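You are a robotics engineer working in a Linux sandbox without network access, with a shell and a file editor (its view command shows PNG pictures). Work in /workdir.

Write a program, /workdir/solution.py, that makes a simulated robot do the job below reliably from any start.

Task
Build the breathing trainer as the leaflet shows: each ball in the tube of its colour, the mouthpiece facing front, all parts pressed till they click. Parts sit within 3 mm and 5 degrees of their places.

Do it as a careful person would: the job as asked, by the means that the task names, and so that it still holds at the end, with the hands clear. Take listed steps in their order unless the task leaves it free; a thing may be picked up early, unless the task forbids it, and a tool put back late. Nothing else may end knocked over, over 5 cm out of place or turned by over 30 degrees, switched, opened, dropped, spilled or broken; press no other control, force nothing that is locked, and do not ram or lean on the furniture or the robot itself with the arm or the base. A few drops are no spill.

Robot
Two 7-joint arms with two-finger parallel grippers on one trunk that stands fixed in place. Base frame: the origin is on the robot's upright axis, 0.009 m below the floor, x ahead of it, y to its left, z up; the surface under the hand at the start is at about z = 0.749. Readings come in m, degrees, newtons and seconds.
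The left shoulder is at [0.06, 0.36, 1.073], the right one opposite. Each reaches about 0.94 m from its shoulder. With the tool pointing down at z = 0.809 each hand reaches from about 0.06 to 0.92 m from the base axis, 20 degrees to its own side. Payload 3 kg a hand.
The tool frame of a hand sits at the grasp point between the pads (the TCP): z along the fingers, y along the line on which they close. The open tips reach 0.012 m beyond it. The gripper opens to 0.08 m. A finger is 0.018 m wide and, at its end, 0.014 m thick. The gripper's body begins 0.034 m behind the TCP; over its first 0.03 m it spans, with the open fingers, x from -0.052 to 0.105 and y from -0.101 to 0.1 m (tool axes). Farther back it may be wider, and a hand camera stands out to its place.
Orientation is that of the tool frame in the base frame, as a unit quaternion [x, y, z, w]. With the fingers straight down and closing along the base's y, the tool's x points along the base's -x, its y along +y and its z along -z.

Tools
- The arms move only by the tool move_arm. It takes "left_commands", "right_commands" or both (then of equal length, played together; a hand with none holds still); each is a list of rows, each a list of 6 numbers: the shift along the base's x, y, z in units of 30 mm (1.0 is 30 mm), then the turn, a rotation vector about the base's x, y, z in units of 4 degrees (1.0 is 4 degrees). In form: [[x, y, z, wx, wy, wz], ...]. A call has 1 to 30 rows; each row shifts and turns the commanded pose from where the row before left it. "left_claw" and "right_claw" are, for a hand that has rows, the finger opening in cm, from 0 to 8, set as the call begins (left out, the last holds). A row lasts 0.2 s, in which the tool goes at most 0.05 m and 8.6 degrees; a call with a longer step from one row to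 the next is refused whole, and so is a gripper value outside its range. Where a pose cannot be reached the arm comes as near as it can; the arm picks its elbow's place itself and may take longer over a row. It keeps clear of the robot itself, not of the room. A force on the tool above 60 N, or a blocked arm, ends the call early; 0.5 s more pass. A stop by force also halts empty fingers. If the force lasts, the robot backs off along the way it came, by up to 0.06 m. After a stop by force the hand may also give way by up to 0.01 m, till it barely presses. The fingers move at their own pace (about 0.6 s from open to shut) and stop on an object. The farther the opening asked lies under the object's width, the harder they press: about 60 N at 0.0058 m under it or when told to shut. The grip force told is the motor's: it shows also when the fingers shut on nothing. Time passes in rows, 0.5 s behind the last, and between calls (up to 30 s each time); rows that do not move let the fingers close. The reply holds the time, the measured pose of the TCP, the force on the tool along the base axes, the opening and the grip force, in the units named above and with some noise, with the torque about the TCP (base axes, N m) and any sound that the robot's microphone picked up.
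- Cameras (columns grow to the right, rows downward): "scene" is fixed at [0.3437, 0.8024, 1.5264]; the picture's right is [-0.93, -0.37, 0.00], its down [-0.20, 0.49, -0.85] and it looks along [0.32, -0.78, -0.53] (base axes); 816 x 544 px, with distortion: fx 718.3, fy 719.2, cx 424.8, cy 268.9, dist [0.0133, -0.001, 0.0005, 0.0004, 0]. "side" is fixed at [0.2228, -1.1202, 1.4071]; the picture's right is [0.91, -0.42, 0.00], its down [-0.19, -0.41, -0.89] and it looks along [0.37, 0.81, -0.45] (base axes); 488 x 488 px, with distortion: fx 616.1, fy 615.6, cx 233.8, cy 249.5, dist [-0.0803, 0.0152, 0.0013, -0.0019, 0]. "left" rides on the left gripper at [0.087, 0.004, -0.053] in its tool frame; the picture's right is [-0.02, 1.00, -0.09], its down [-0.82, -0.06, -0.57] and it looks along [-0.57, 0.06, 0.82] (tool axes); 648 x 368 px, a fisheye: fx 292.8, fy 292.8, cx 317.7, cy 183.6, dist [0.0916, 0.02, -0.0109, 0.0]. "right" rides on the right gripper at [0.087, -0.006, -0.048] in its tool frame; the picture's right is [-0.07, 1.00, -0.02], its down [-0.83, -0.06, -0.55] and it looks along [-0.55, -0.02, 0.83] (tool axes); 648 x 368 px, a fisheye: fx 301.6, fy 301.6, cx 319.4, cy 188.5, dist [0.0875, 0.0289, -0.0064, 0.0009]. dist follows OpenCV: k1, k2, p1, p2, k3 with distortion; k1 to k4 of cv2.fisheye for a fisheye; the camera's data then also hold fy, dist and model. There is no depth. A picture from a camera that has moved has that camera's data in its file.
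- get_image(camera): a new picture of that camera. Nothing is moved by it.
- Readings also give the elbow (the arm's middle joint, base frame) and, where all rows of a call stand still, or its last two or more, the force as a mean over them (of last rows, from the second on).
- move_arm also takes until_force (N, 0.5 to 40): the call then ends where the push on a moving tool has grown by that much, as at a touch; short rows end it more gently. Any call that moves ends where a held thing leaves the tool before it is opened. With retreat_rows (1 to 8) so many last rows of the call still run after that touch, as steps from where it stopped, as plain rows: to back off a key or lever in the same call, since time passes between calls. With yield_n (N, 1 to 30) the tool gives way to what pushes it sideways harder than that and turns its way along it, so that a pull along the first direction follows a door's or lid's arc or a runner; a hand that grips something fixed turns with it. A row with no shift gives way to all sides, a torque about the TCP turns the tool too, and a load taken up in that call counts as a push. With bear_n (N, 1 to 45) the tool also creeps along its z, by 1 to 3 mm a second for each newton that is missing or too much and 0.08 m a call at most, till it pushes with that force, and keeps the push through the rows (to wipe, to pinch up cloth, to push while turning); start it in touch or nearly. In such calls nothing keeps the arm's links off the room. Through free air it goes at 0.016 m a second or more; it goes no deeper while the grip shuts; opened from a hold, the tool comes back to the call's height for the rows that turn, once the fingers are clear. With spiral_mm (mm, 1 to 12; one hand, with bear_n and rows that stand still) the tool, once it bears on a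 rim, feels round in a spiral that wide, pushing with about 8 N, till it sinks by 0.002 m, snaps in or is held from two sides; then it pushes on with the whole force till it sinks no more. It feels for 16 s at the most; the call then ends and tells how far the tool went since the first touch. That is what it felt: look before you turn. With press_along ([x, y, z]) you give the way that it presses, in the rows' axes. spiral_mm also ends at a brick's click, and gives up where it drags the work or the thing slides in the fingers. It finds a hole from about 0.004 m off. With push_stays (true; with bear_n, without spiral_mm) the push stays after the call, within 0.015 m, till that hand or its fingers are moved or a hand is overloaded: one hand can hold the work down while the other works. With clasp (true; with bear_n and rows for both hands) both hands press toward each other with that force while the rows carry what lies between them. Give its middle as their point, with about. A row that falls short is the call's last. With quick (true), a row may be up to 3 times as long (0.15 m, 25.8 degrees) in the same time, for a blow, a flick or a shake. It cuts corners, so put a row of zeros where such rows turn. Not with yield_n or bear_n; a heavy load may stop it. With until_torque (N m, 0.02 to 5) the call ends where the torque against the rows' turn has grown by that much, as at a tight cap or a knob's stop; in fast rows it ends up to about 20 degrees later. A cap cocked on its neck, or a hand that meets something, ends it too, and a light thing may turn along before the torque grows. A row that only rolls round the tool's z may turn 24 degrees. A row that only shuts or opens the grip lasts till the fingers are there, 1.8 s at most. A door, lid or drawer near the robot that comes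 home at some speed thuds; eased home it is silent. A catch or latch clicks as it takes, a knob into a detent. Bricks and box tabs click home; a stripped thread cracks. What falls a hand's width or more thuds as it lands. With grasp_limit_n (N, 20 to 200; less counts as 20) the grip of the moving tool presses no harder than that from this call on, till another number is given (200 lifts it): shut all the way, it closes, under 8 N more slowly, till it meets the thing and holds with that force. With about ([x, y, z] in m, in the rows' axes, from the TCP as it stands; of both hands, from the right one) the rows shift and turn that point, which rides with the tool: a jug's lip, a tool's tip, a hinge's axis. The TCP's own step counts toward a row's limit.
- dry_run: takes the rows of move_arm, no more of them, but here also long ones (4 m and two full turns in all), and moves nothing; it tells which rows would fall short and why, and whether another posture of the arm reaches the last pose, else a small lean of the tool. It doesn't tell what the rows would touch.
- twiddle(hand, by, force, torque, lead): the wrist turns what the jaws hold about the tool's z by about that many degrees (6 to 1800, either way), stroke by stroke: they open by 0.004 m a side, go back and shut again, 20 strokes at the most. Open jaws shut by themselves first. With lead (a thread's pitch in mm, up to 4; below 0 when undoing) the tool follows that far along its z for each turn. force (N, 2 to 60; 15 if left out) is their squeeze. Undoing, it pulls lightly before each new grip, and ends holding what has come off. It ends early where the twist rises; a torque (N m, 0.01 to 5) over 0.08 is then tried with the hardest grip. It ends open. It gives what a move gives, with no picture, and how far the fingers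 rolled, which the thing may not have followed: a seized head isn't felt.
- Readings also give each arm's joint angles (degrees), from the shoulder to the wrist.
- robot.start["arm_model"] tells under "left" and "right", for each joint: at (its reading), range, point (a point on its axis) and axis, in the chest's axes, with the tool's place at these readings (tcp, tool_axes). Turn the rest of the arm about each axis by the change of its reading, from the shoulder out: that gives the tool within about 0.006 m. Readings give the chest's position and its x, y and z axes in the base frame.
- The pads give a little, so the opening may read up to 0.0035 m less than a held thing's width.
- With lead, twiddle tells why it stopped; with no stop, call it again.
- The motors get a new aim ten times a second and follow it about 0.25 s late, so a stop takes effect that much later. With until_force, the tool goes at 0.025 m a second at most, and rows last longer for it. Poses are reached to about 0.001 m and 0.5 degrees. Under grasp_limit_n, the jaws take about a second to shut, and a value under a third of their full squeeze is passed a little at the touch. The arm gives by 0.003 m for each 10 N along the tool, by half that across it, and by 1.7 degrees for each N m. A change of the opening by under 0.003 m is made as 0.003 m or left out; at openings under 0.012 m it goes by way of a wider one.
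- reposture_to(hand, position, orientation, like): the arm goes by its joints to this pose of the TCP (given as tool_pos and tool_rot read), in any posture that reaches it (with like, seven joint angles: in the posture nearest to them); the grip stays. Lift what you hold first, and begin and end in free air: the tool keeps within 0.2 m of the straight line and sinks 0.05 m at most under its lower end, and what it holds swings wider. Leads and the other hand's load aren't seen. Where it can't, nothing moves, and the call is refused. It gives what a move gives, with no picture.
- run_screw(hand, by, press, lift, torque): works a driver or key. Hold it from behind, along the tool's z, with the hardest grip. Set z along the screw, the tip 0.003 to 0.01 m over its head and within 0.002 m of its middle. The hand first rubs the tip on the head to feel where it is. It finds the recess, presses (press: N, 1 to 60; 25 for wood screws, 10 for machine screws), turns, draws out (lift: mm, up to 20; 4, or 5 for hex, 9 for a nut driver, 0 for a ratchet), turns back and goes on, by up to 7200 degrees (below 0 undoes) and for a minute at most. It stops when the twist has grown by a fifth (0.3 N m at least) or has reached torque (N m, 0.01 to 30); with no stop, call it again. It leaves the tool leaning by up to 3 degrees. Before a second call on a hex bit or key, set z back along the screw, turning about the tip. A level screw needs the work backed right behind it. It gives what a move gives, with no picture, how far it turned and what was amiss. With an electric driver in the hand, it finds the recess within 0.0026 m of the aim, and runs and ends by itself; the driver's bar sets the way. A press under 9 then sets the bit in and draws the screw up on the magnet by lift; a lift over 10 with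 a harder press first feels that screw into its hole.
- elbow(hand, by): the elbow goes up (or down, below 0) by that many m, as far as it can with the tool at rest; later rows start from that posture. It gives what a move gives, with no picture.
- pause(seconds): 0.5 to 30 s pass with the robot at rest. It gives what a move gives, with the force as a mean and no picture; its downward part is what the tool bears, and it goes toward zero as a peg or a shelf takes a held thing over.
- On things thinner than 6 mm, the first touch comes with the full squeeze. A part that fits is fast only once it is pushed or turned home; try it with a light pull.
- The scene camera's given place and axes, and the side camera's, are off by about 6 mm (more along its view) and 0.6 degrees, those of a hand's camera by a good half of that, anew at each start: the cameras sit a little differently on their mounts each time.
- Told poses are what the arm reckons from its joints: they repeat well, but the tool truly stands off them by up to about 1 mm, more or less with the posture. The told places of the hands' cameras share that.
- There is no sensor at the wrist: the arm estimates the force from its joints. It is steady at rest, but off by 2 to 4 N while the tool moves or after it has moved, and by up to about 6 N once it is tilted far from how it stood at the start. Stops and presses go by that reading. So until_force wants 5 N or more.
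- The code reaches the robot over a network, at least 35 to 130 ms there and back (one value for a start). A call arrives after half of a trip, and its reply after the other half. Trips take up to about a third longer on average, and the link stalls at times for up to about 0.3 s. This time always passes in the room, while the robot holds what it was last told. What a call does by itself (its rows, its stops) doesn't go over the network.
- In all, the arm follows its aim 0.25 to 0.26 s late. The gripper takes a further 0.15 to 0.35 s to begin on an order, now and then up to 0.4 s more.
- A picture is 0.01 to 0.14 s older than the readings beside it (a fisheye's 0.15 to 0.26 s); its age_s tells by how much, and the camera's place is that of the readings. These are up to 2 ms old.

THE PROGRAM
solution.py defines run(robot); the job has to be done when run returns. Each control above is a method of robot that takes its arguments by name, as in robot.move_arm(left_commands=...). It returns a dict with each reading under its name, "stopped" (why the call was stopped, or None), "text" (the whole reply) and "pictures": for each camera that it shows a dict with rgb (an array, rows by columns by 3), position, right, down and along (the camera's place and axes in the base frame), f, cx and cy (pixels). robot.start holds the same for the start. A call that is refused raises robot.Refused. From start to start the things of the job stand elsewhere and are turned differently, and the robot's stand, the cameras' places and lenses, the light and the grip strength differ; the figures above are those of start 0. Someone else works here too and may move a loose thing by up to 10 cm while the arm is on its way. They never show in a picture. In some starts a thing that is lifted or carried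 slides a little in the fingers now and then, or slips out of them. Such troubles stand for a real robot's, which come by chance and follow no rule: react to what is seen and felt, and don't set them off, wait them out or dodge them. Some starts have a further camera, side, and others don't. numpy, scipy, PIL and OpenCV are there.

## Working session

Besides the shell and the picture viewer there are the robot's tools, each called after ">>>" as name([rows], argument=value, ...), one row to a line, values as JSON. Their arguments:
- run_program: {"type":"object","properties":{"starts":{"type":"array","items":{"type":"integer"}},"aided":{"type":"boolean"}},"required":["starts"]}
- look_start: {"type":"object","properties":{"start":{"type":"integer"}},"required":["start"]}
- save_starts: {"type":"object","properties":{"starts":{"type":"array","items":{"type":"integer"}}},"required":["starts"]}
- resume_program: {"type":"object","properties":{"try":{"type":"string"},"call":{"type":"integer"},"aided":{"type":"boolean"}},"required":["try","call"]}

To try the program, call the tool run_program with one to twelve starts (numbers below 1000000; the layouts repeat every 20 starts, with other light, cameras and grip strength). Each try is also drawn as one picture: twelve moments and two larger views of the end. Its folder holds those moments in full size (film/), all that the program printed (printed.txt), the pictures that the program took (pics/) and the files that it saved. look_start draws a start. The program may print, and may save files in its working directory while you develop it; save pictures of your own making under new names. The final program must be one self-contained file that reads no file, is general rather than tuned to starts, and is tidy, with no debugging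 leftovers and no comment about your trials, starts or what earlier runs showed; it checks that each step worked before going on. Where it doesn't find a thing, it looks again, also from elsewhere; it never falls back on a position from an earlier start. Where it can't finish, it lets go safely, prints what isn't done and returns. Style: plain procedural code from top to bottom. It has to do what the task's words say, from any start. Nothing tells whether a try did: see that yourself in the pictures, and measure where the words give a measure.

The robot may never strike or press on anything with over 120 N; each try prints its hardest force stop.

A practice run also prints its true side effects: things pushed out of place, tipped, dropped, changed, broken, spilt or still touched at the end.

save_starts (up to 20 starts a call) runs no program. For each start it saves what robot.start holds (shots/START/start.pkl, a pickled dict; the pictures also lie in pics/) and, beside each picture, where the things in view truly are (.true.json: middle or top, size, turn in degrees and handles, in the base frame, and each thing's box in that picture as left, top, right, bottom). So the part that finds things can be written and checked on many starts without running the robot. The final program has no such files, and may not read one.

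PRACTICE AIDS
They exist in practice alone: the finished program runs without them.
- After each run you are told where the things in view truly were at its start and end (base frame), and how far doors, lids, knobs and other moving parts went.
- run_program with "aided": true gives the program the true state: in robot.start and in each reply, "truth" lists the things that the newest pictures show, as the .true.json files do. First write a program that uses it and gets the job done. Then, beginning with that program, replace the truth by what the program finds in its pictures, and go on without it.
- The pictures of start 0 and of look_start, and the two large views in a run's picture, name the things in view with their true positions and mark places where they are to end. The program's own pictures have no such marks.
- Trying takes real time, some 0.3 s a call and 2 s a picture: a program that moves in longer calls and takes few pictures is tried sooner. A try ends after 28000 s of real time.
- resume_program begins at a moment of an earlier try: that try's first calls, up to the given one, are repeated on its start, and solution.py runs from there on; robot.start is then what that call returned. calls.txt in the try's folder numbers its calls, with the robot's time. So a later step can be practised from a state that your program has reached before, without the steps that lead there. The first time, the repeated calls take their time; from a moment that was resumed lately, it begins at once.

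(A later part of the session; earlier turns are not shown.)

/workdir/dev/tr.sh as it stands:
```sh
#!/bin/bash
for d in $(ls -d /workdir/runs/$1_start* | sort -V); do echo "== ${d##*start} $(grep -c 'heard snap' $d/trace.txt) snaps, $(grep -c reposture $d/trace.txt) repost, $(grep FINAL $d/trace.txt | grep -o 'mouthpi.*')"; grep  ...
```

>>> run_program(starts=[32,35,30,31,34,36,27,20,23,28], aided=true)

```text
start 32: the program ran to its end; ended at 1337 s after 843 calls; force stops 0; side effects: none; picture: runs/028_start32/film.png
truly, at the start (base frame, m): trainer base middle [0.854, 0.12, 0.795], turned 8.0 degrees; red ball middle [0.783, -0.326, 0.764], turned 22.0 degrees; yellow ball middle [0.818, -0.226, 0.761], turned -102.0 degrees; green ball middle [0.808, -0.272, 0.761], turned -102.0 degrees; red banded tube middle [0.721, 0.149, 0.755], turned 71.0 degrees; yellow banded tube middle [0.821, -0.106, 0.79], turned -65.0 degrees; green banded tube middle [0.695, -0.144, 0.755], turned -155.0 degrees; trainer top middle [0.603, 0.132, 0.75], turned 50.0 degrees; breath filter middle [0.692, -0.238, 0.764], turned 38.0 degrees; mouthpiece middle [0.631, -0.339, 0.765], turned -71.0 degrees; white dust cap middle [0.583, 0.25, 0.749], turned -80.0 degrees; blue eye cup middle [0.571, 0.344, 0.761], turned -78.0 degrees; blue dust cap middle [0.681, 0.273, 0.749], turned -128.0 degrees; grooved post middle [0.759, 0.35, 0.829], turned -111.0 degrees; white eye cup middle [0.651, 0.383, 0.761], turned -56.0 degrees; grooved post middle [0.784, 0.415, 0.829], turned -111.0 degrees
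truly, at the end (base frame, m): trainer base middle [0.68, -0.04, 0.795], turned -84.0 degrees; red ball middle [0.688, 0.001, 0.761], turned -153.0 degrees; yellow ball middle [0.693, -0.039, 0.761], turned 34.0 degrees; green ball middle [0.697, -0.079, 0.761], turned -147.0 degrees; red banded tube middle [0.689, 0.001, 0.8], turned 76.0 degrees; yellow banded tube middle [0.693, -0.039, 0.8], turned 121.0 degrees; green banded tube middle [0.697, -0.079, 0.8], turned 85.0 degrees; trainer top middle [0.702, -0.038, 0.849], turned -84.0 degrees; breath filter middle [0.647, -0.043, 0.786], turned 128.0 degrees; mouthpiece middle [0.639, -0.044, 0.819], turned -84.0 degrees; top sign middle [0.593, 0.549, 0.766], turned -60.0 degrees; burn gel box middle [0.588, -0.577, 0.759], turned -69.0 degrees; eye pad box middle [0.637, 0.708, 0.772], turned -97.0 degrees; eye pad box middle [0.613, 0.788, 0.772], turned -81.0 degrees; cold pack box middle [0.753, -0.545, 0.759], turned -133.0 degrees; brown carton left bottom flap middle [0.698, -0.739, 0.75], turned to 0.0 degrees (shut 90.0, open 0.0)
truly, parts that move: brown carton left bottom flap turns from 90 (shut) to 0 (open) degrees: 0 at the start, 0 to 0 on the way, 0 at the end; brown carton front bottom flap turns from 90 (shut) to 0 (open) degrees: 0 at the start, 0 to 0 on the way, 0 at the end; brown carton left wall turns from 90 (shut) to 0 (open) degrees: 2 at the start, 2 to 2 on the way, 2 at the end
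The breathing trainer is built.

start 35: the program ran to its end; ended at 1477 s after 933 calls; force stops 0; side effects: none; picture: runs/028_start35/film.png
truly, at the start (base frame, m): trainer base middle [0.831, -0.033, 0.795], turned 99.0 degrees; red ball middle [0.78, -0.196, 0.757], turned 110.0 degrees; yellow ball middle [0.747, -0.144, 0.76], turned 46.0 degrees; green ball middle [0.801, -0.236, 0.757], turned 137.0 degrees; red banded tube middle [0.811, 0.15, 0.751], turned 74.0 degrees; yellow banded tube middle [0.602, 0.1, 0.751], turned 80.0 degrees; green banded tube middle [0.737, 0.124, 0.79], turned -118.0 degrees; trainer top middle [0.7, 0.231, 0.745], turned 99.0 degrees; breath filter middle [0.651, -0.149, 0.761], turned -166.0 degrees; mouthpiece middle [0.648, -0.291, 0.763], turned -50.0 degrees; white dust cap middle [0.567, 0.308, 0.744], turned -69.0 degrees; grooved post middle [0.741, 0.415, 0.829], turned -51.0 degrees; grooved post middle [0.788, 0.358, 0.829], turned -51.0 degrees; blue dust cap middle [0.61, 0.391, 0.744], turned -87.0 degrees; ball holder middle [0.78, -0.196, 0.742], turned -63.0 degrees; blue eye cup middle [0.577, 0.467, 0.755], turned -65.0 degrees
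truly, at the end (base frame, m): trainer base middle [0.689, -0.017, 0.795], turned -91.0 degrees; red ball middle [0.703, 0.027, 0.757], turned 20.0 degrees; yellow ball middle [0.703, -0.018, 0.757], turned -93.0 degrees; green ball middle [0.703, -0.061, 0.757], turned -32.0 degrees; red banded tube middle [0.704, 0.027, 0.801], turned 40.0 degrees; yellow banded tube middle [0.703, -0.017, 0.801], turned 0.0 degrees; green banded tube middle [0.702, -0.061, 0.801], turned -129.0 degrees; trainer top middle [0.713, -0.017, 0.856], turned -91.0 degrees; breath filter middle [0.651, -0.016, 0.786], turned 94.0 degrees; mouthpiece middle [0.643, -0.016, 0.823], turned -90.0 degrees; blue eye cup middle [0.577, 0.467, 0.755], turned -65.0 degrees; white eye cup middle [0.657, 0.496, 0.755], turned -126.0 degrees; burn gel box middle [0.642, -0.47, 0.751], turned -112.0 degrees; grooved post middle [0.741, 0.415, 0.829], turned -51.0 degrees; brown carton left bottom flap middle [0.699, -0.683, 0.744], turned to 0.0 degrees (shut 90.0, open 0.0); brown carton front bottom flap middle [0.688, -0.716, 0.738], turned to 0.0 degrees (shut 90.0, open 0.0)
truly, parts that move: brown carton left bottom flap turns from 90 (shut) to 0 (open) degrees: 0 at the start, 0 to 0 on the way, 0 at the end; brown carton front bottom flap turns from 90 (shut) to 0 (open) degrees: 0 at the start, 0 to 0 on the way, 0 at the end; brown carton left wall turns from 90 (shut) to 0 (open) degrees: 2 at the start, 2 to 2 on the way, 2 at the end
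Setback: the red tube is no longer where it was.
The breathing trainer is built.

start 30: the program ran to its end; ended at 1559 s after 984 calls; force stops 1, the hardest at 63 N; side effects: none; picture: runs/028_start30/film.png
truly, at the start (base frame, m): trainer base middle [0.775, -0.081, 0.797], turned 162.0 degrees; red ball middle [0.78, -0.304, 0.759], turned -60.0 degrees; yellow ball middle [0.771, -0.236, 0.762], turned 36.0 degrees; green ball middle [0.787, -0.351, 0.759], turned 175.0 degrees; red banded tube middle [0.679, 0.058, 0.792], turned -77.0 degrees; yellow banded tube middle [0.867, 0.09, 0.755], turned 35.0 degrees; green banded tube middle [0.771, 0.128, 0.792], turned -83.0 degrees; trainer top middle [0.639, -0.091, 0.749], turned -94.0 degrees; breath filter middle [0.598, -0.26, 0.764], turned 100.0 degrees; mouthpiece middle [0.661, -0.323, 0.753], turned -126.0 degrees; white dust cap middle [0.647, 0.259, 0.749], turned -112.0 degrees; blue eye cup middle [0.664, 0.346, 0.762], turned -72.0 degrees; blue dust cap middle [0.748, 0.252, 0.749], turned -77.0 degrees; grooved post middle [0.865, 0.323, 0.834], turned -102.0 degrees; white eye cup middle [0.784, 0.393, 0.762], turned -46.0 degrees; grooved post middle [0.88, 0.396, 0.834], turned -102.0 degrees
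truly, at the end (base frame, m): trainer base middle [0.644, -0.07, 0.797], turned -91.0 degrees; red ball middle [0.659, -0.028, 0.761], turned 167.0 degrees; yellow ball middle [0.658, -0.071, 0.761], turned -114.0 degrees; green ball middle [0.657, -0.114, 0.761], turned 116.0 degrees; red banded tube middle [0.658, -0.028, 0.802], turned -176.0 degrees; yellow banded tube middle [0.658, -0.071, 0.802], turned -171.0 degrees; green banded tube middle [0.657, -0.113, 0.802], turned 145.0 degrees; trainer top middle [0.668, -0.071, 0.856], turned -91.0 degrees; breath filter middle [0.608, -0.07, 0.788], turned 100.0 degrees; mouthpiece middle [0.6, -0.07, 0.823], turned -92.0 degrees; burn gel box middle [0.582, -0.579, 0.755], turned -137.0 degrees; cold pack box middle [0.696, -0.585, 0.76], turned -95.0 degrees; brown carton left bottom flap middle [0.608, -0.702, 0.749], turned to 0.0 degrees (shut 90.0, open 0.0); top sign middle [0.71, 0.53, 0.763], turned -57.0 degrees; brown carton front bottom flap middle [0.582, -0.726, 0.742], turned to 0.0 degrees (shut 90.0, open 0.0); brown carton left wall middle [0.672, -0.758, 0.749], turned to 2.0 degrees (shut 90.0, open 0.0)
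truly, parts that move: brown carton left bottom flap turns from 90 (shut) to 0 (open) degrees: 0 at the start, 0 to 0 on the way, 0 at the end; brown carton front bottom flap turns from 90 (shut) to 0 (open) degrees: 0 at the start, 0 to 0 on the way, 0 at the end; brown carton left wall turns from 90 (shut) to 0 (open) degrees: 2 at the start, 2 to 2 on the way, 2 at the end
The breathing trainer is built.

start 31: the program ran to its end; ended at 1291 s after 858 calls; force stops 0; side effects: none; picture: runs/028_start31/film.png
truly, at the start (base frame, m): trainer base middle [0.763, -0.127, 0.798], turned -42.0 degrees; red ball middle [0.755, -0.393, 0.76], turned -126.0 degrees; yellow ball middle [0.615, -0.296, 0.751], turned 61.0 degrees; green ball middle [0.757, -0.348, 0.76], turned -116.0 degrees; red banded tube middle [0.852, 0.195, 0.793], turned -90.0 degrees; yellow banded tube middle [0.817, 0.081, 0.755], turned -19.0 degrees; green banded tube middle [0.634, 0.046, 0.755], turned 111.0 degrees; trainer top middle [0.606, -0.147, 0.749], turned 138.0 degrees; breath filter middle [0.586, -0.294, 0.764], turned 147.0 degrees; mouthpiece middle [0.655, -0.25, 0.766], turned -146.0 degrees; grooved post middle [0.824, 0.317, 0.83], turned -55.0 degrees; grooved post middle [0.783, 0.375, 0.83], turned -55.0 degrees; blue dust cap middle [0.716, 0.289, 0.748], turned -63.0 degrees; white dust cap middle [0.563, 0.276, 0.748], turned -89.0 degrees; ball holder middle [0.757, -0.348, 0.746], turned -92.0 degrees; picture plate middle [0.842, 0.373, 0.78], turned -55.0 degrees
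truly, at the end (base frame, m): trainer base middle [0.69, -0.037, 0.798], turned -89.0 degrees; red ball middle [0.703, 0.006, 0.761], turned -1.0 degrees; yellow ball middle [0.704, -0.036, 0.761], turned 162.0 degrees; green ball middle [0.705, -0.079, 0.761], turned -85.0 degrees; red banded tube middle [0.704, 0.006, 0.803], turned -159.0 degrees; yellow banded tube middle [0.704, -0.036, 0.803], turned -179.0 degrees; green banded tube middle [0.704, -0.079, 0.803], turned -150.0 degrees; trainer top middle [0.714, -0.036, 0.856], turned -89.0 degrees; breath filter middle [0.654, -0.037, 0.788], turned 148.0 degrees; mouthpiece middle [0.646, -0.037, 0.824], turned -89.0 degrees; top sign middle [0.614, 0.588, 0.763], turned -85.0 degrees; burn gel box middle [0.614, -0.553, 0.757], turned -79.0 degrees; eye pad box middle [0.621, 0.723, 0.771], turned -95.0 degrees; brown carton left bottom flap middle [0.62, -0.754, 0.749], turned to 0.0 degrees (shut 90.0, open 0.0); eye pad box middle [0.594, 0.803, 0.771], turned -79.0 degrees; blue eye cup middle [0.624, 0.409, 0.759], turned -69.0 degrees
truly, parts that move: brown carton left bottom flap turns from 90 (shut) to 0 (open) degrees: 0 at the start, 0 to 0 on the way, 0 at the end; brown carton front bottom flap turns from 90 (shut) to 0 (open) degrees: 0 at the start, 0 to 0 on the way, 0 at the end; brown carton left wall turns from 90 (shut) to 0 (open) degrees: 2 at the start, 2 to 2 on the way, 2 at the end
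The breathing trainer is built.

start 34: the program ran to its end; ended at 1480 s after 930 calls; force stops 0; side effects: none; picture: runs/028_start34/film.png
truly, at the start (base frame, m): trainer base middle [0.773, -0.114, 0.796], turned 78.0 degrees; red ball middle [0.673, -0.499, 0.745], turned 110.0 degrees; yellow ball middle [0.771, -0.28, 0.754], turned 125.0 degrees; green ball middle [0.751, -0.322, 0.754], turned -133.0 degrees; red banded tube middle [0.826, 0.171, 0.791], turned -93.0 degrees; yellow banded tube middle [0.789, 0.042, 0.75], turned -145.0 degrees; green banded tube middle [0.765, 0.144, 0.791], turned -102.0 degrees; trainer top middle [0.62, 0.029, 0.744], turned 142.0 degrees; breath filter middle [0.623, -0.127, 0.76], turned -85.0 degrees; mouthpiece middle [0.6, -0.291, 0.748], turned 143.0 degrees; ball holder middle [0.751, -0.322, 0.74], turned -117.0 degrees; blue dust cap middle [0.695, 0.285, 0.742], turned -123.0 degrees; white dust cap middle [0.62, 0.352, 0.742], turned -85.0 degrees; burn gel box middle [0.562, -0.532, 0.751], turned -101.0 degrees; grooved post middle [0.836, 0.342, 0.826], turned -150.0 degrees; cold pack box middle [0.703, -0.578, 0.76], turned -87.0 degrees
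truly, at the end (base frame, m): trainer base middle [0.622, 0.015, 0.796], turned -92.0 degrees; red ball middle [0.638, 0.059, 0.756], turned -168.0 degrees; yellow ball middle [0.638, 0.013, 0.756], turned 135.0 degrees; green ball middle [0.636, -0.033, 0.756], turned -9.0 degrees; red banded tube middle [0.638, 0.06, 0.801], turned 175.0 degrees; yellow banded tube middle [0.637, 0.014, 0.801], turned 9.0 degrees; green banded tube middle [0.636, -0.032, 0.801], turned -128.0 degrees; trainer top middle [0.648, 0.014, 0.859], turned -92.0 degrees; breath filter middle [0.583, 0.016, 0.786], turned -117.0 degrees; mouthpiece middle [0.575, 0.015, 0.825], turned -82.0 degrees; burn gel box middle [0.562, -0.532, 0.751], turned -101.0 degrees; cold pack box middle [0.703, -0.578, 0.76], turned -87.0 degrees; top sign middle [0.724, 0.551, 0.759], turned -68.0 degrees; brown carton left bottom flap middle [0.609, -0.762, 0.742], turned to 0.0 degrees (shut 90.0, open 0.0); blue eye cup middle [0.665, 0.438, 0.754], turned -56.0 degrees; eye pad box middle [0.72, 0.741, 0.767], turned -101.0 degrees
truly, parts that move: brown carton left bottom flap turns from 90 (shut) to 0 (open) degrees: 0 at the start, 0 to 0 on the way, 0 at the end; brown carton front bottom flap turns from 90 (shut) to 0 (open) degrees: 0 at the start, 0 to 0 on the way, 0 at the end; brown carton left wall turns from 90 (shut) to 0 (open) degrees: 2 at the start, 2 to 2 on the way, 2 at the end; brown carton left top flap turns from 90 (shut) to 0 (open) degrees: 0 at the start, 0 to 0 on the way, 0 at the end
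The breathing trainer is built.

start 36: the program ran to its end; ended at 1453 s after 919 calls; force stops 0; side effects: none; picture: runs/028_start36/film.png
truly, at the start (base frame, m): trainer base middle [0.654, -0.092, 0.804], turned 170.0 degrees; red ball middle [0.852, -0.266, 0.754], turned -4.0 degrees; yellow ball middle [0.746, -0.188, 0.754], turned 91.0 degrees; green ball middle [0.708, -0.305, 0.764], turned -100.0 degrees; red banded tube middle [0.615, 0.103, 0.798], turned -65.0 degrees; yellow banded tube middle [0.812, 0.021, 0.758], turned -96.0 degrees; green banded tube middle [0.755, 0.21, 0.798], turned -77.0 degrees; trainer top middle [0.919, 0.171, 0.752], turned -103.0 degrees; breath filter middle [0.557, -0.257, 0.768], turned -111.0 degrees; mouthpiece middle [0.663, -0.279, 0.756], turned 13.0 degrees; ball holder middle [0.708, -0.305, 0.749], turned -103.0 degrees; burn gel box middle [0.546, -0.48, 0.758], turned -100.0 degrees; white dust cap middle [0.667, 0.301, 0.75], turned -67.0 degrees; blue dust cap middle [0.784, 0.293, 0.75], turned -96.0 degrees; blue eye cup middle [0.731, 0.375, 0.761], turned -97.0 degrees; cold pack box middle [0.625, -0.582, 0.761], turned -119.0 degrees
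truly, at the end (base frame, m): trainer base middle [0.653, -0.028, 0.804], turned -91.0 degrees; red ball middle [0.669, 0.017, 0.764], turned 156.0 degrees; yellow ball middle [0.668, -0.028, 0.764], turned 94.0 degrees; green ball middle [0.667, -0.074, 0.764], turned 81.0 degrees; red banded tube middle [0.669, 0.017, 0.809], turned -174.0 degrees; yellow banded tube middle [0.668, -0.029, 0.809], turned -129.0 degrees; green banded tube middle [0.667, -0.074, 0.809], turned -96.0 degrees; trainer top middle [0.678, -0.029, 0.865], turned -91.0 degrees; breath filter middle [0.615, -0.028, 0.794], turned -107.0 degrees; mouthpiece middle [0.606, -0.027, 0.831], turned -91.0 degrees; cold pack box middle [0.625, -0.582, 0.761], turned -119.0 degrees; burn gel box middle [0.546, -0.48, 0.758], turned -100.0 degrees; brown carton left wall middle [0.522, -0.718, 0.751], turned to 2.0 degrees (shut 90.0, open 0.0); brown carton left top flap middle [0.607, -0.721, 0.751], turned to 0.0 degrees (shut 90.0, open 0.0); foil blanket box middle [0.732, -0.621, 0.769], turned -108.0 degrees; brown carton left bottom flap middle [0.438, -0.716, 0.751], turned to 0.0 degrees (shut 90.0, open 0.0)
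truly, parts that move: brown carton left wall turns from 90 (shut) to 0 (open) degrees: 2 at the start, 2 to 2 on the way, 2 at the end; brown carton left top flap turns from 90 (shut) to 0 (open) degrees: 0 at the start, 0 to 0 on the way, 0 at the end; brown carton left bottom flap turns from 90 (shut) to 0 (open) degrees: 0 at the start, 0 to 0 on the way, 0 at the end; brown carton front top flap turns from 90 (shut) to 0 (open) degrees: 0 at the start, 0 to 0 on the way, 0 at the end; brown carton front bottom flap turns from 90 (shut) to 0 (open) degrees: 0 at the start, 0 to 0 on the way, 0 at the end
Setback: the fingers met something on their way to the mouthpiece.
The breathing trainer is built.

start 27: the program ran to its end; ended at 1623 s after 970 calls; force stops 1, the hardest at 74 N; side effects: none; picture: runs/028_start27/film.png
truly, at the start (base frame, m): trainer base middle [0.77, -0.184, 0.793], turned 87.0 degrees; red ball middle [0.671, -0.387, 0.748], turned -80.0 degrees; yellow ball middle [0.833, -0.42, 0.759], turned -110.0 degrees; green ball middle [0.843, -0.38, 0.759], turned -98.0 degrees; red banded tube middle [0.64, -0.118, 0.752], turned 165.0 degrees; yellow banded tube middle [0.719, 0.031, 0.752], turned 112.0 degrees; green banded tube middle [0.796, 0.006, 0.789], turned -100.0 degrees; trainer top middle [0.866, 0.001, 0.747], turned -94.0 degrees; breath filter middle [0.56, -0.263, 0.761], turned 3.0 degrees; mouthpiece middle [0.606, -0.434, 0.751], turned 147.0 degrees; burn gel box middle [0.556, -0.615, 0.754], turned -147.0 degrees; white dust cap middle [0.654, 0.236, 0.747], turned -69.0 degrees; cold pack box middle [0.678, -0.641, 0.755], turned -101.0 degrees; blue eye cup middle [0.704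, 0.289, 0.759], turned -97.0 degrees; blue dust cap middle [0.774, 0.183, 0.747], turned -56.0 degrees; ball holder middle [0.833, -0.42, 0.745], turned -104.0 degrees
truly, at the end (base frame, m): trainer base middle [0.653, 0.013, 0.793], turned -89.0 degrees; red ball middle [0.666, 0.055, 0.758], turned -90.0 degrees; yellow ball middle [0.666, 0.014, 0.758], turned -120.0 degrees; green ball middle [0.667, -0.028, 0.758], turned -36.0 degrees; red banded tube middle [0.666, 0.055, 0.798], turned 70.0 degrees; yellow banded tube middle [0.667, 0.013, 0.798], turned -118.0 degrees; green banded tube middle [0.667, -0.028, 0.798], turned 11.0 degrees; trainer top middle [0.676, 0.014, 0.85], turned -89.0 degrees; breath filter middle [0.619, 0.013, 0.784], turned 144.0 degrees; mouthpiece middle [0.611, 0.013, 0.819], turned -90.0 degrees; burn gel box middle [0.556, -0.615, 0.754], turned -147.0 degrees; cold pack box middle [0.678, -0.641, 0.755], turned -101.0 degrees; eye pad box middle [0.752, 0.625, 0.772], turned -105.0 degrees; top sign middle [0.699, 0.481, 0.762], turned -95.0 degrees; eye pad box middle [0.74, 0.708, 0.772], turned -89.0 degrees; brown carton left bottom flap middle [0.58, -0.77, 0.747], turned to 0.0 degrees (shut 90.0, open 0.0)
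truly, parts that move: brown carton left bottom flap turns from 90 (shut) to 0 (open) degrees: 0 at the start, 0 to 0 on the way, 0 at the end; brown carton front bottom flap turns from 90 (shut) to 0 (open) degrees: 0 at the start, 0 to 0 on the way, 0 at the end
Setback: the yellow tube is no longer where it was.
The breathing trainer is built.

start 20: the program ran to its end; ended at 1599 s after 995 calls; force stops 0; side effects: none; picture: runs/028_start20/film.png
truly, at the start (base frame, m): trainer base middle [0.822, -0.112, 0.81], turned -15.0 degrees; red ball middle [0.84, -0.305, 0.77], turned 162.0 degrees; yellow ball middle [0.859, -0.341, 0.77], turned 35.0 degrees; green ball middle [0.878, -0.376, 0.77], turned -7.0 degrees; red banded tube middle [0.649, -0.004, 0.804], turned -111.0 degrees; yellow banded tube middle [0.853, 0.072, 0.764], turned 91.0 degrees; green banded tube middle [0.684, 0.056, 0.764], turned -23.0 degrees; trainer top middle [0.613, -0.362, 0.759], turned -80.0 degrees; breath filter middle [0.637, -0.202, 0.774], turned 93.0 degrees; mouthpiece middle [0.743, -0.339, 0.763], turned -107.0 degrees; white dust cap middle [0.641, 0.257, 0.758], turned -70.0 degrees; blue dust cap middle [0.712, 0.224, 0.758], turned -44.0 degrees; grooved post middle [0.793, 0.274, 0.833], turned -82.0 degrees; grooved post middle [0.784, 0.34, 0.833], turned -82.0 degrees; blue eye cup middle [0.681, 0.407, 0.771], turned -71.0 degrees; picture plate middle [0.832, 0.313, 0.787], turned -82.0 degrees
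truly, at the end (base frame, m): trainer base middle [0.671, -0.062, 0.81], turned -105.0 degrees; red ball middle [0.697, -0.023, 0.771], turned -87.0 degrees; yellow ball middle [0.685, -0.066, 0.771], turned 130.0 degrees; green ball middle [0.673, -0.108, 0.771], turned -22.0 degrees; red banded tube middle [0.697, -0.022, 0.815], turned -161.0 degrees; yellow banded tube middle [0.685, -0.065, 0.815], turned -57.0 degrees; green banded tube middle [0.673, -0.109, 0.815], turned -98.0 degrees; trainer top middle [0.695, -0.068, 0.871], turned -106.0 degrees; breath filter middle [0.634, -0.052, 0.8], turned 78.0 degrees; mouthpiece middle [0.626, -0.049, 0.837], turned -105.0 degrees; burn gel box middle [0.614, -0.625, 0.764], turned -89.0 degrees; top sign middle [0.681, 0.572, 0.771], turned -88.0 degrees; eye pad box middle [0.696, 0.707, 0.778], turned -98.0 degrees; cold pack box middle [0.771, -0.614, 0.778], turned -40.0 degrees; eye pad box middle [0.674, 0.788, 0.778], turned -82.0 degrees; brown carton left bottom flap middle [0.701, -0.749, 0.757], turned to 0.0 degrees (shut 90.0, open 0.0)
truly, parts that move: brown carton left bottom flap turns from 90 (shut) to 0 (open) degrees: 0 at the start, 0 to 0 on the way, 0 at the end; brown carton front bottom flap turns from 90 (shut) to 0 (open) degrees: 0 at the start, 0 to 0 on the way, 0 at the end
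Setback: the right hand was stopped on its way.
Setback: the left hand was stopped on its way.
The breathing trainer is built.

start 23: the program ran to its end; ended at 1341 s after 846 calls; force stops 0; side effects: none; picture: runs/028_start23/film.png
truly, at the start (base frame, m): trainer base middle [0.821, -0.06, 0.799], turned -10.0 degrees; red ball middle [0.729, -0.257, 0.751], turned 142.0 degrees; yellow ball middle [0.804, -0.199, 0.761], turned 41.0 degrees; green ball middle [0.831, -0.231, 0.761], turned -140.0 degrees; red banded tube middle [0.607, 0.243, 0.755], turned -4.0 degrees; yellow banded tube middle [0.8, 0.086, 0.794], turned -108.0 degrees; green banded tube middle [0.624, 0.094, 0.755], turned 62.0 degrees; trainer top middle [0.608, -0.095, 0.75], turned 117.0 degrees; breath filter middle [0.648, -0.224, 0.765], turned 18.0 degrees; mouthpiece middle [0.826, -0.391, 0.767], turned -47.0 degrees; white dust cap middle [0.574, 0.352, 0.748], turned -69.0 degrees; blue dust cap middle [0.691, 0.375, 0.748], turned -70.0 degrees; grooved post middle [0.745, 0.463, 0.825], turned -124.0 degrees; burn gel box middle [0.601, -0.459, 0.756], turned -56.0 degrees; blue eye cup middle [0.574, 0.44, 0.76], turned -146.0 degrees; ball holder middle [0.831, -0.231, 0.746], turned -51.0 degrees
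truly, at the end (base frame, m): trainer base middle [0.642, -0.074, 0.799], turned -90.0 degrees; red ball middle [0.657, -0.03, 0.761], turned 87.0 degrees; yellow ball middle [0.657, -0.074, 0.761], turned 48.0 degrees; green ball middle [0.657, -0.118, 0.761], turned 38.0 degrees; red banded tube middle [0.656, -0.03, 0.805], turned 110.0 degrees; yellow banded tube middle [0.656, -0.074, 0.805], turned -98.0 degrees; green banded tube middle [0.657, -0.118, 0.805], turned 100.0 degrees; trainer top middle [0.667, -0.074, 0.86], turned -90.0 degrees; breath filter middle [0.605, -0.074, 0.79], turned -121.0 degrees; mouthpiece middle [0.596, -0.073, 0.826], turned -100.0 degrees; top sign middle [0.611, 0.643, 0.763], turned -86.0 degrees; white eye cup middle [0.624, 0.485, 0.76], turned -88.0 degrees; grooved post middle [0.745, 0.463, 0.825], turned -124.0 degrees; grooved post middle [0.783, 0.519, 0.825], turned -124.0 degrees; burn gel box middle [0.601, -0.459, 0.756], turned -56.0 degrees; cold pack box middle [0.71, -0.553, 0.759], turned -85.0 degrees
truly, parts that move: brown carton left bottom flap turns from 90 (shut) to 0 (open) degrees: 0 at the start, 0 to 0 on the way, 0 at the end; brown carton left wall turns from 90 (shut) to 0 (open) degrees: 2 at the start, 2 to 2 on the way, 2 at the end; brown carton front bottom flap turns from 90 (shut) to 0 (open) degrees: 0 at the start, 0 to 0 on the way, 0 at the end; brown carton left top flap turns from 90 (shut) to 0 (open) degrees: 0 at the start, 0 to 0 on the way, 0 at the end
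The breathing trainer is built.

start 28: the program ran to its end; ended at 1314 s after 857 calls; force stops 0; side effects: none; picture: runs/028_start28/film.png
truly, at the start (base frame, m): trainer base middle [0.672, -0.287, 0.787], turned 89.0 degrees; red ball middle [0.761, -0.41, 0.752], turned -109.0 degrees; yellow ball middle [0.792, -0.317, 0.754], turned -118.0 degrees; green ball middle [0.775, -0.37, 0.752], turned -109.0 degrees; red banded tube middle [0.666, -0.185, 0.782], turned -101.0 degrees; yellow banded tube middle [0.561, -0.198, 0.746], turned -102.0 degrees; green banded tube middle [0.864, 0.024, 0.782], turned -116.0 degrees; trainer top middle [0.8, -0.142, 0.741], turned 24.0 degrees; breath filter middle [0.558, -0.379, 0.755], turned 165.0 degrees; mouthpiece middle [0.642, -0.574, 0.745], turned -87.0 degrees; cold pack box middle [0.635, -0.677, 0.75], turned -160.0 degrees; white dust cap middle [0.637, 0.113, 0.741], turned -104.0 degrees; burn gel box middle [0.515, -0.731, 0.749], turned -64.0 degrees; ball holder middle [0.775, -0.37, 0.738], turned -109.0 degrees; blue dust cap middle [0.744, 0.104, 0.741], turned -83.0 degrees; foil blanket box middle [0.747, -0.715, 0.746], turned -142.0 degrees
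truly, at the end (base frame, m): trainer base middle [0.639, -0.046, 0.787], turned -90.0 degrees; red ball middle [0.652, -0.004, 0.752], turned 41.0 degrees; yellow ball middle [0.652, -0.046, 0.752], turned 55.0 degrees; green ball middle [0.652, -0.086, 0.752], turned -157.0 degrees; red banded tube middle [0.652, -0.005, 0.792], turned -160.0 degrees; yellow banded tube middle [0.652, -0.046, 0.792], turned 1.0 degrees; green banded tube middle [0.652, -0.086, 0.792], turned -26.0 degrees; trainer top middle [0.662, -0.046, 0.842], turned -90.0 degrees; breath filter middle [0.605, -0.046, 0.778], turned -104.0 degrees; mouthpiece middle [0.597, -0.046, 0.812], turned -90.0 degrees; cold pack box middle [0.635, -0.677, 0.75], turned -160.0 degrees; burn gel box middle [0.515, -0.731, 0.749], turned -64.0 degrees; eye pad box middle [0.787, 0.647, 0.763], turned -93.0 degrees; eye pad box middle [0.794, 0.563, 0.763], turned -109.0 degrees; foil blanket box middle [0.747, -0.715, 0.746], turned -142.0 degrees; top sign middle [0.749, 0.46, 0.755], turned -97.0 degrees
truly, parts that move: brown carton left bottom flap turns from 90 (shut) to 0 (open) degrees: 0 at the start, 0 to 0 on the way, 0 at the end; brown carton left wall turns from 90 (shut) to 0 (open) degrees: 2 at the start, 2 to 2 on the way, 2 at the end
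The breathing trainer is built.
```

```bash
cd /workdir && dev/tr.sh 028; cat src/p9_build.py
```

```text
== 20 6 snaps, 0 repost, mouthpi(-0.1 -0.9 -0.1) tilt 0/1 yaw -105/-105
 254 stopped row 9 (right hand): the held thing left the tool; (789.3 -66.8 919.2)
 814 plan_route -> mouthpiece NONE 
 853 stopped row 7 (left hand): the held thing left the tool; (739.7 138.9 807.1)
 907 plan_route -> mouthpiece NONE 
== 23 6 snaps, 1 repost, mouthpi(0.2 -1.0 0.1) tilt 0/0 yaw -90/-100
 690 dry left hand would fall short: row 29 (row 29: the arm would meet the other arm; short by 0.012 m and 2.0 degrees; no clear posture reaches the 
== 27 6 snaps, 2 repost, mouthpi(-0.6 -0.7 -0.9) tilt 0/0 yaw -89/-90
 208 !! EXC in pick Setback('the yellow tube is no longer where it was') ['pick']
 707 plan_route -> top NONE 
 717 plan_route -> top NONE 
 847 plan_route -> mouthpiece NONE 
 947 stopped row 1 (left hand): the force on the tool passed its limit at 74 N (th (615.9 13.3 813.6)
== 28 6 snaps, 1 repost, mouthpi(0.0 -0.0 -0.1) tilt 0/0 yaw -90/-90
 736 plan_route -> mouthpiece NONE 
== 30 6 snaps, 0 repost, mouthpi(-0.2 0.8 0.1) tilt 0/0 yaw -91/-92
 283 plan_route -> yellow tube NONE 
 283 plan_route -> yellow tube NONE 
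 293 plan_route -> yellow tube NONE 
 831 plan_route -> mouthpiece NONE 
 964 stopped row 1 (left hand): the force on the tool passed its limit at 63 N (th (613.9 -70.5 832.6)
== 31 6 snaps, 1 repost, mouthpi(-0.5 -0.8 -0.3) tilt 0/0 yaw -89/-89
 467 plan_route -> yellow ball NONE 
 477 plan_route -> yellow ball NONE 
== 32 6 snaps, 5 repost, mouthpi(-0.1 -0.3 0.7) tilt 0/0 yaw -84/-84
 426 dry left hand would fall short: row 22 (row 22: the arm is stretched; short by 0.011 m and 1.0 degrees; another posture of the arm reaches the la
== 34 6 snaps, 1 repost, mouthpi(-0.7 1.7 -1.3) tilt 0/2 yaw -92/-82
 825 plan_route -> mouthpiece NONE 
== 35 6 snaps, 3 repost, mouthpi(-0.1 -0.2 -0.3) tilt 0/0 yaw -91/-90
 349 !! EXC in pick Setback('the red tube is no longer where it was') ['pick']
 526 dry left hand would fall short: row 6 (row 6: the arm is stretched; short by 0.01 m and 0.0 degrees; another posture of the arm reaches the last 
== 36 6 snaps, 0 repost, mouthpi(-0.0 -0.2 0.5) tilt 0/0 yaw -91/-91
 591 plan_route -> top NONE 
 601 plan_route -> top NONE 
 761 plan_route -> mouthpiece NONE 
 771 !! EXC in pick Setback('the fingers met something on their way to the mouthpiece') ['pick']
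 798 plan_route -> mouthpiece NONE 


# ---------------------------------------------------------------- building

# Where fingertips press on a part that stands in its seat, and how far they are open (mm).
PRESS_SPOTS = {"tube": (0, 0, TUBE_LENGTH, 14), "top": (0, -3, 18, 30),
               "filter": (0, 0, FILTER_HEIGHT, 13), "mouthpiece": (0, -1, 19, 26)}


def work_places(job):
    """Poses of the base that face the robot in reach of both hands: cost, pose and the parts in the way."""
    skins = {name: thinned(apply(pose, job["models"][name]["skin"]), 0.008)
             for name, pose in job["poses"].items() if name != "base"}
    skins["clutter"] = job["clutter"][np.abs(job["clutter"][:, 1]) < 0.35]
    poses = [frame(turn(UP, yaw), (x, y, job["bench"]))
             for x, y, yaw in product(np.arange(0.58, 0.75, 0.015), np.arange(-0.15, 0.151, 0.015), (-90, -105, -75))]
    places = []
    for pose in [job["poses"]["base"]] + poses:
        cost = np.sum(((pose[:2, 3] - (0.64, 0.0)) / (0.07, 0.1)) ** 2) + (wrap(heading(pose[:3, 0]) + 90) / 25) ** 2
        cost += 10 * ramp(within_bench(job, apply(pose, job["models"]["base"]["corners"])).min(), 0.0, -0.04)
        blocking = []
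        for name, skin in skins.items():
            x, y, _ = unapply(pose, skin).T / job["scale"]
            if ((np.abs(x) < 0.085) & (np.abs(y) < 0.071)).any():
                blocking.append(name)
                cost += 100 if name == "clutter" else 4 if "ball" in name else 1.3
            elif ((np.abs(x) < 0.105) & (np.abs(y + 0.025) < 0.115)).any():
                cost += 0.4
        places.append((cost - 0.7 * (not places), pose, blocking if places else []))
    return sorted(places, key=lambda place: place[0])


def bring_base(job):
    """Makes room and carries the base by its post to where both hands can work on it."""
    for _ in range(8):
        _, pose, blocking = work_places(job)[0]
        if pose is job["poses"]["base"]:
            return
        if "clutter" not in blocking and any(move_aside(job, name, work_area(job, pose)) for name in blocking):
            continue
        views = locate(job, "base")
        goals = [(cost, pose) for cost, pose, blocking in work_places(job) if not blocking][:12]
        if goals[0][1] is job["poses"]["base"] or relocate(job, "base", goals, views):
            locate(job, "base")
            return
        if not relocate(job, "base", spare_places(job, "base", job["poses"]["base"], np.zeros((0, 3))), views):
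            make_room(job, "base")


def make_room(job, name):
    """Moves away the nearest loose part that can be moved."""
    skin = thinned(apply(job["poses"][name], job["models"][name]["skin"]), 0.008)
    gaps = {other: gap_to(job, other, skin).min() for other in job["poses"] if other not in [name, "base"] + job["fitted"]}
    keep_free = np.vstack([work_area(job, job["poses"]["base"]), middle_of(job, name) + lathe([(0.05, 0), (0.12, 0)])])
    if not any(move_aside(job, other, keep_free) for other in sorted(gaps, key=gaps.get) if gaps[other] < 0.12):
        raise Setback("there is no way to get at the %s" % name)


def release_pose(job, name):
    """Where the hand lets go of a part: in its seat, or for a ball in its tube's mouth."""
    seat, depth = seat_of(job, name)
    return (shifted(seat, (depth - 0.001) * UP), 0.004) if "ball" in name else (seat, depth)


def check_base(job, hand, views):
    """Follows the base in pictures; where they don't show it well, the other hand looks."""
    pose, agreed = fit_on_bench(job, "base", job["poses"]["base"], views, (14, 8, 4, 2))
    if agreed < 0.45 or strokes_shown(job, "base", pose, views) < 120:
        aim = apply(job["poses"]["base"], 0.03 * UP)
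        views = views + peek(job, OTHER[hand], aim)
        agreed, pose = best_first([rated(job, "base", pose, views)] + search(job, "base", views, aim))[0]
    if agreed < 0.42:
        raise Setback("the base is no longer where it was")
    set_pose(job, "base", pose)


def line_up(job, hand, name, doubt):
    """Brings a held part just over its seat, measuring both on the way. Gives the tool pose that seats it."""
    for attempt in range(3):
        goal, depth = release_pose(job, name)
        cost, planned = placing(job, hand, [(0.0, goal)])
        if not np.isfinite(cost):
            raise Setback("the %s can't be brought to its seat as it is held" % name)
        in_front = -0.02 * goal[:3, 1] * (name in ("filter", "mouthpiece"))
        travel(job, hand, overhead(job, hand, shifted(planned, in_front + (depth + 0.03) * UP), 0.0)[0])
        check_base(job, hand, check_hold(job, hand, doubt and not attempt))
        goal, in_hand = release_pose(job, name)[0], job["held"][hand]["pose"]
        if job["models"][name]["round"]:
            rotation = (planned @ in_hand)[:3, :3]
            goal[:3, :3] = swing(rotation[:, 2], UP) @ rotation
        tool = above_floor(job, name, goal, (goal @ np.linalg.inv(in_hand))[None], opening(job, hand))[0][0]
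        if np.abs(planned - tool)[:3, :3].max() < 0.06 and np.abs(planned - tool)[:3, 3].max() < 0.006:
            steer(job, hand, shifted(tool, (depth + 0.02) * UP), until_force=8)
            steer(job, hand, shifted(tool, (depth + 0.006) * UP), until_force=8)
            return tool
    raise Setback("the %s could not be lined up with its seat" % name)


def insert(job, hand, name):
    """Pushes a held part into its seat, as hard as the grip allows, and lets go."""
    for attempt in range(3):
        tool = line_up(job, hand, name, attempt > 0)
        depth = release_pose(job, name)[1]
        feel_down(job, hand, tool)
        if "ball" in name:
            return let_go(job, hand, 0.009)
        inside = tool[2, 3] + depth - 0.005
        if tool_pose(job, hand)[2, 3] > inside:
            press(job, hand, 20 + 6 * attempt, inside - 0.001)
        if tool_pose(job, hand)[2, 3] < inside or job["clicked"]:
            press(job, hand, min(HARDEST_PRESS, job["reading"][hand + "_grasp_force"]), tool[2, 3] - 0.0035)
            return let_go(job, hand)
        steer(job, hand, shifted(tool_pose(job, hand), (depth + 0.01) * UP), pace=0.005)
    raise Setback("the %s does not go into its seat" % name)


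def press_home(job, name, pose):
    """Presses a part that stands in its seat with the fingertips; the mouthpiece astride its elbow."""
    *spot, width = np.array(PRESS_SPOTS[job["models"][name]["type"]]) * job["scale"] / 1000
    yaws = heading(pose[:3, 1]) + np.array((0, 180) if name == "mouthpiece" else ANY_TURN)
    cost, hand, tool = fingertip_pose(job, [apply(pose, spot)], width, obstacles(job, name), range(-35, 36, 10), yaws)
    if not np.isfinite(cost):
        raise Setback("there is no room to press the %s" % name)
    if touch(job, hand, tool, width, 0.005):
        if name == "mouthpiece":
            nudge(job, hand, 0.003 * UP)
            set_fingers(job, hand, 0.0, grasp_limit_n=200)
        press(job, hand, HARDEST_PRESS, tool[2, 3] - 0.012)
        set_fingers(job, hand, width + 0.006 * (name == "mouthpiece"))
    back_off(job, hand)


def ball_shows(job, name, views):
    """Whether a ball's hue shows through its tube, just over the deck."""
    points = apply(seat_of(job, name)[0], sphere(3, 6) * job["scale"] / 1000)
    seen = np.array([np.median(colours_at(job, view, project(job, view, points[None])), 1) for view in views], np.float32)
    hue, saturation, _ = cv2.cvtColor(seen, cv2.COLOR_RGB2HSV)[:, 0].T
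    return bool(np.any((np.abs(wrap(hue - PAINTS[name.split()[0]][0])) < 28) & (saturation > 0.15)))


def seen_in_seat(job, name):
    """The pose in which a part is seen to stand in its seat, or None."""
    views = view_trainer(job, name)
    seat, depth = seat_of(job, name)
    if "ball" in name:
        return seat if ball_shows(job, name, views) else None
    spread = (0.0005, 0.0005, 0.005, 3.0, 3.0, 0.01 if job["models"][name]["round"] else 10.0)
    agreed, pose = best_first(fit(job, name, shifted(seat, rise * UP), views, seat, spread, (10, 7, 4, 2))[::-1]
                              for rise in (0.0, 0.004, 0.008))[0]
    x, y, z = unapply(seat, pose[:3, 3])
    return pose if agreed > 0.35 and np.hypot(x, y) < 0.004 and -0.003 < z < depth else None


def view_trainer(job, name):
    """Pictures of a part's seat from the front."""
    for _ in range(2):
        base = job["poses"]["base"]
        aim = (middle_of(job, name) + apply(base, 0.03 * UP)) / 2
        views = look(job, aim, 2, 0.21, side=-3 * base[:3, 1])
        pose, agreed = fit_on_bench(job, "base", base, views, (14, 8, 4, 2))
        if agreed > 0.45:
            set_pose(job, "base", pose)
            break
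        locate(job, "base")
    return views


def fetch(job, name):
    """Gets a part into a hand, by a grasp with which it can be seated. Gives that hand."""
    may_hand_over = job["models"][name]["type"] not in ("ball", "mouthpiece")
    for attempt in range(6):
        views = locate(job, name)
        route = plan_route(job, name, [(0.0, release_pose(job, name)[0])], may_hand_over, True)
        if route:
            return get_hold(job, name, route, views)
        if attempt == 3:
            make_room(job, "base")
        elif not (stand_up(job, name, views) or move_aside(job, name, work_area(job, job["poses"]["base"]))):
            make_room(job, name)
    raise Setback("no grasp brings the %s to its seat" % name)


def fit_part(job, name):
    """Fetches a part, seats it and checks that it is home."""
    before = [other for other in job["fitted"] if other != name]
    if name not in job["fitted"]:
        insert(job, fetch(job, name), name)
    set_fitted(job, before, [name])
    pose = seen_in_seat(job, name)
    for _ in range(2):
        if pose is not None and not job["clicked"] and "ball" not in name:
            press_home(job, name, pose)
            pose = seen_in_seat(job, name)
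    if not job["clicked"] and pose is None:
        set_fitted(job, before)
        raise Setback("the %s is not in its seat" % name)
    if not job["clicked"] and pose[2, 3] > job["poses"][name][2, 3] + 0.0025:
        raise Setback("the %s does not go home" % name)
    if not job["clicked"] and "ball" not in name:
        print("The %s sits in its place and was pressed hard, but no click was heard." % name)
    set_fitted(job, before + [name])


def persist(job, step, *arguments):
    """Tries a step till it works. Tells whether it did."""
    for attempt in range(9):
        try:
            if attempt or job["held"]:
                free_hands(job)
            if attempt and step is fit_part:
                locate(job, "base")
            step(job, *arguments)
            return True
        except Exception as trouble:
            print("Setback: %s." % trouble)
    return False


def leave(job):
    """Takes the hands off the work; what can't be set down in a good place is lowered where it is."""
    if not persist(job, free_hands):
        for hand in list(job["held"]):
            feel_down(job, hand, shifted(tool_pose(job, hand), -0.3 * UP))
            set_fingers(job, hand, job["held"].pop(hand)["width"] + PLAY)
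        persist(job, free_hands)


def start_job(robot):
    """All that the program knows; the bench's height and the kit's scale are first guesses."""
    job = {"robot": robot, "reading": robot.start, "clicked": False, "idle": np.zeros(3), "misses": [],
           "bench": 0.745, "order": COLOURS, "shapes": kit_shapes(COLOURS), "poses": {}, "held": {}, "fitted": [],
           "gains": {}, "lenses": {}, "clutter": np.zeros((1, 3)), "dice": np.random.default_rng(0),
           "arms": {hand: read_arm(robot.start, hand) for hand in HANDS},
           "mounts": {hand: np.eye(4) for hand in HANDS}}
    for hand in HANDS:
        camera = make_view(job, hand, robot.start["pictures"][hand])["told"]
        job["lenses"][hand] = np.linalg.inv(tool_pose(job, hand)) @ camera
    set_scale(job, 1.0)
    return job


def run(robot):
    job = start_job(robot)
    ready = persist(job, survey)
    if ready:
        persist(job, bring_base)
    left, middle, right = job["order"]
    to_do = [colour + kind for kind in (" tube", " ball") for colour in (middle, left, right)]
    to_do += ["top", "filter", "mouthpiece"]
    while ready and to_do and persist(job, fit_part, to_do[0]):
        to_do.pop(0)
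    leave(job)
    print("Not done: " + ", ".join(to_do) + "." if to_do else "The breathing trainer is built.")
```

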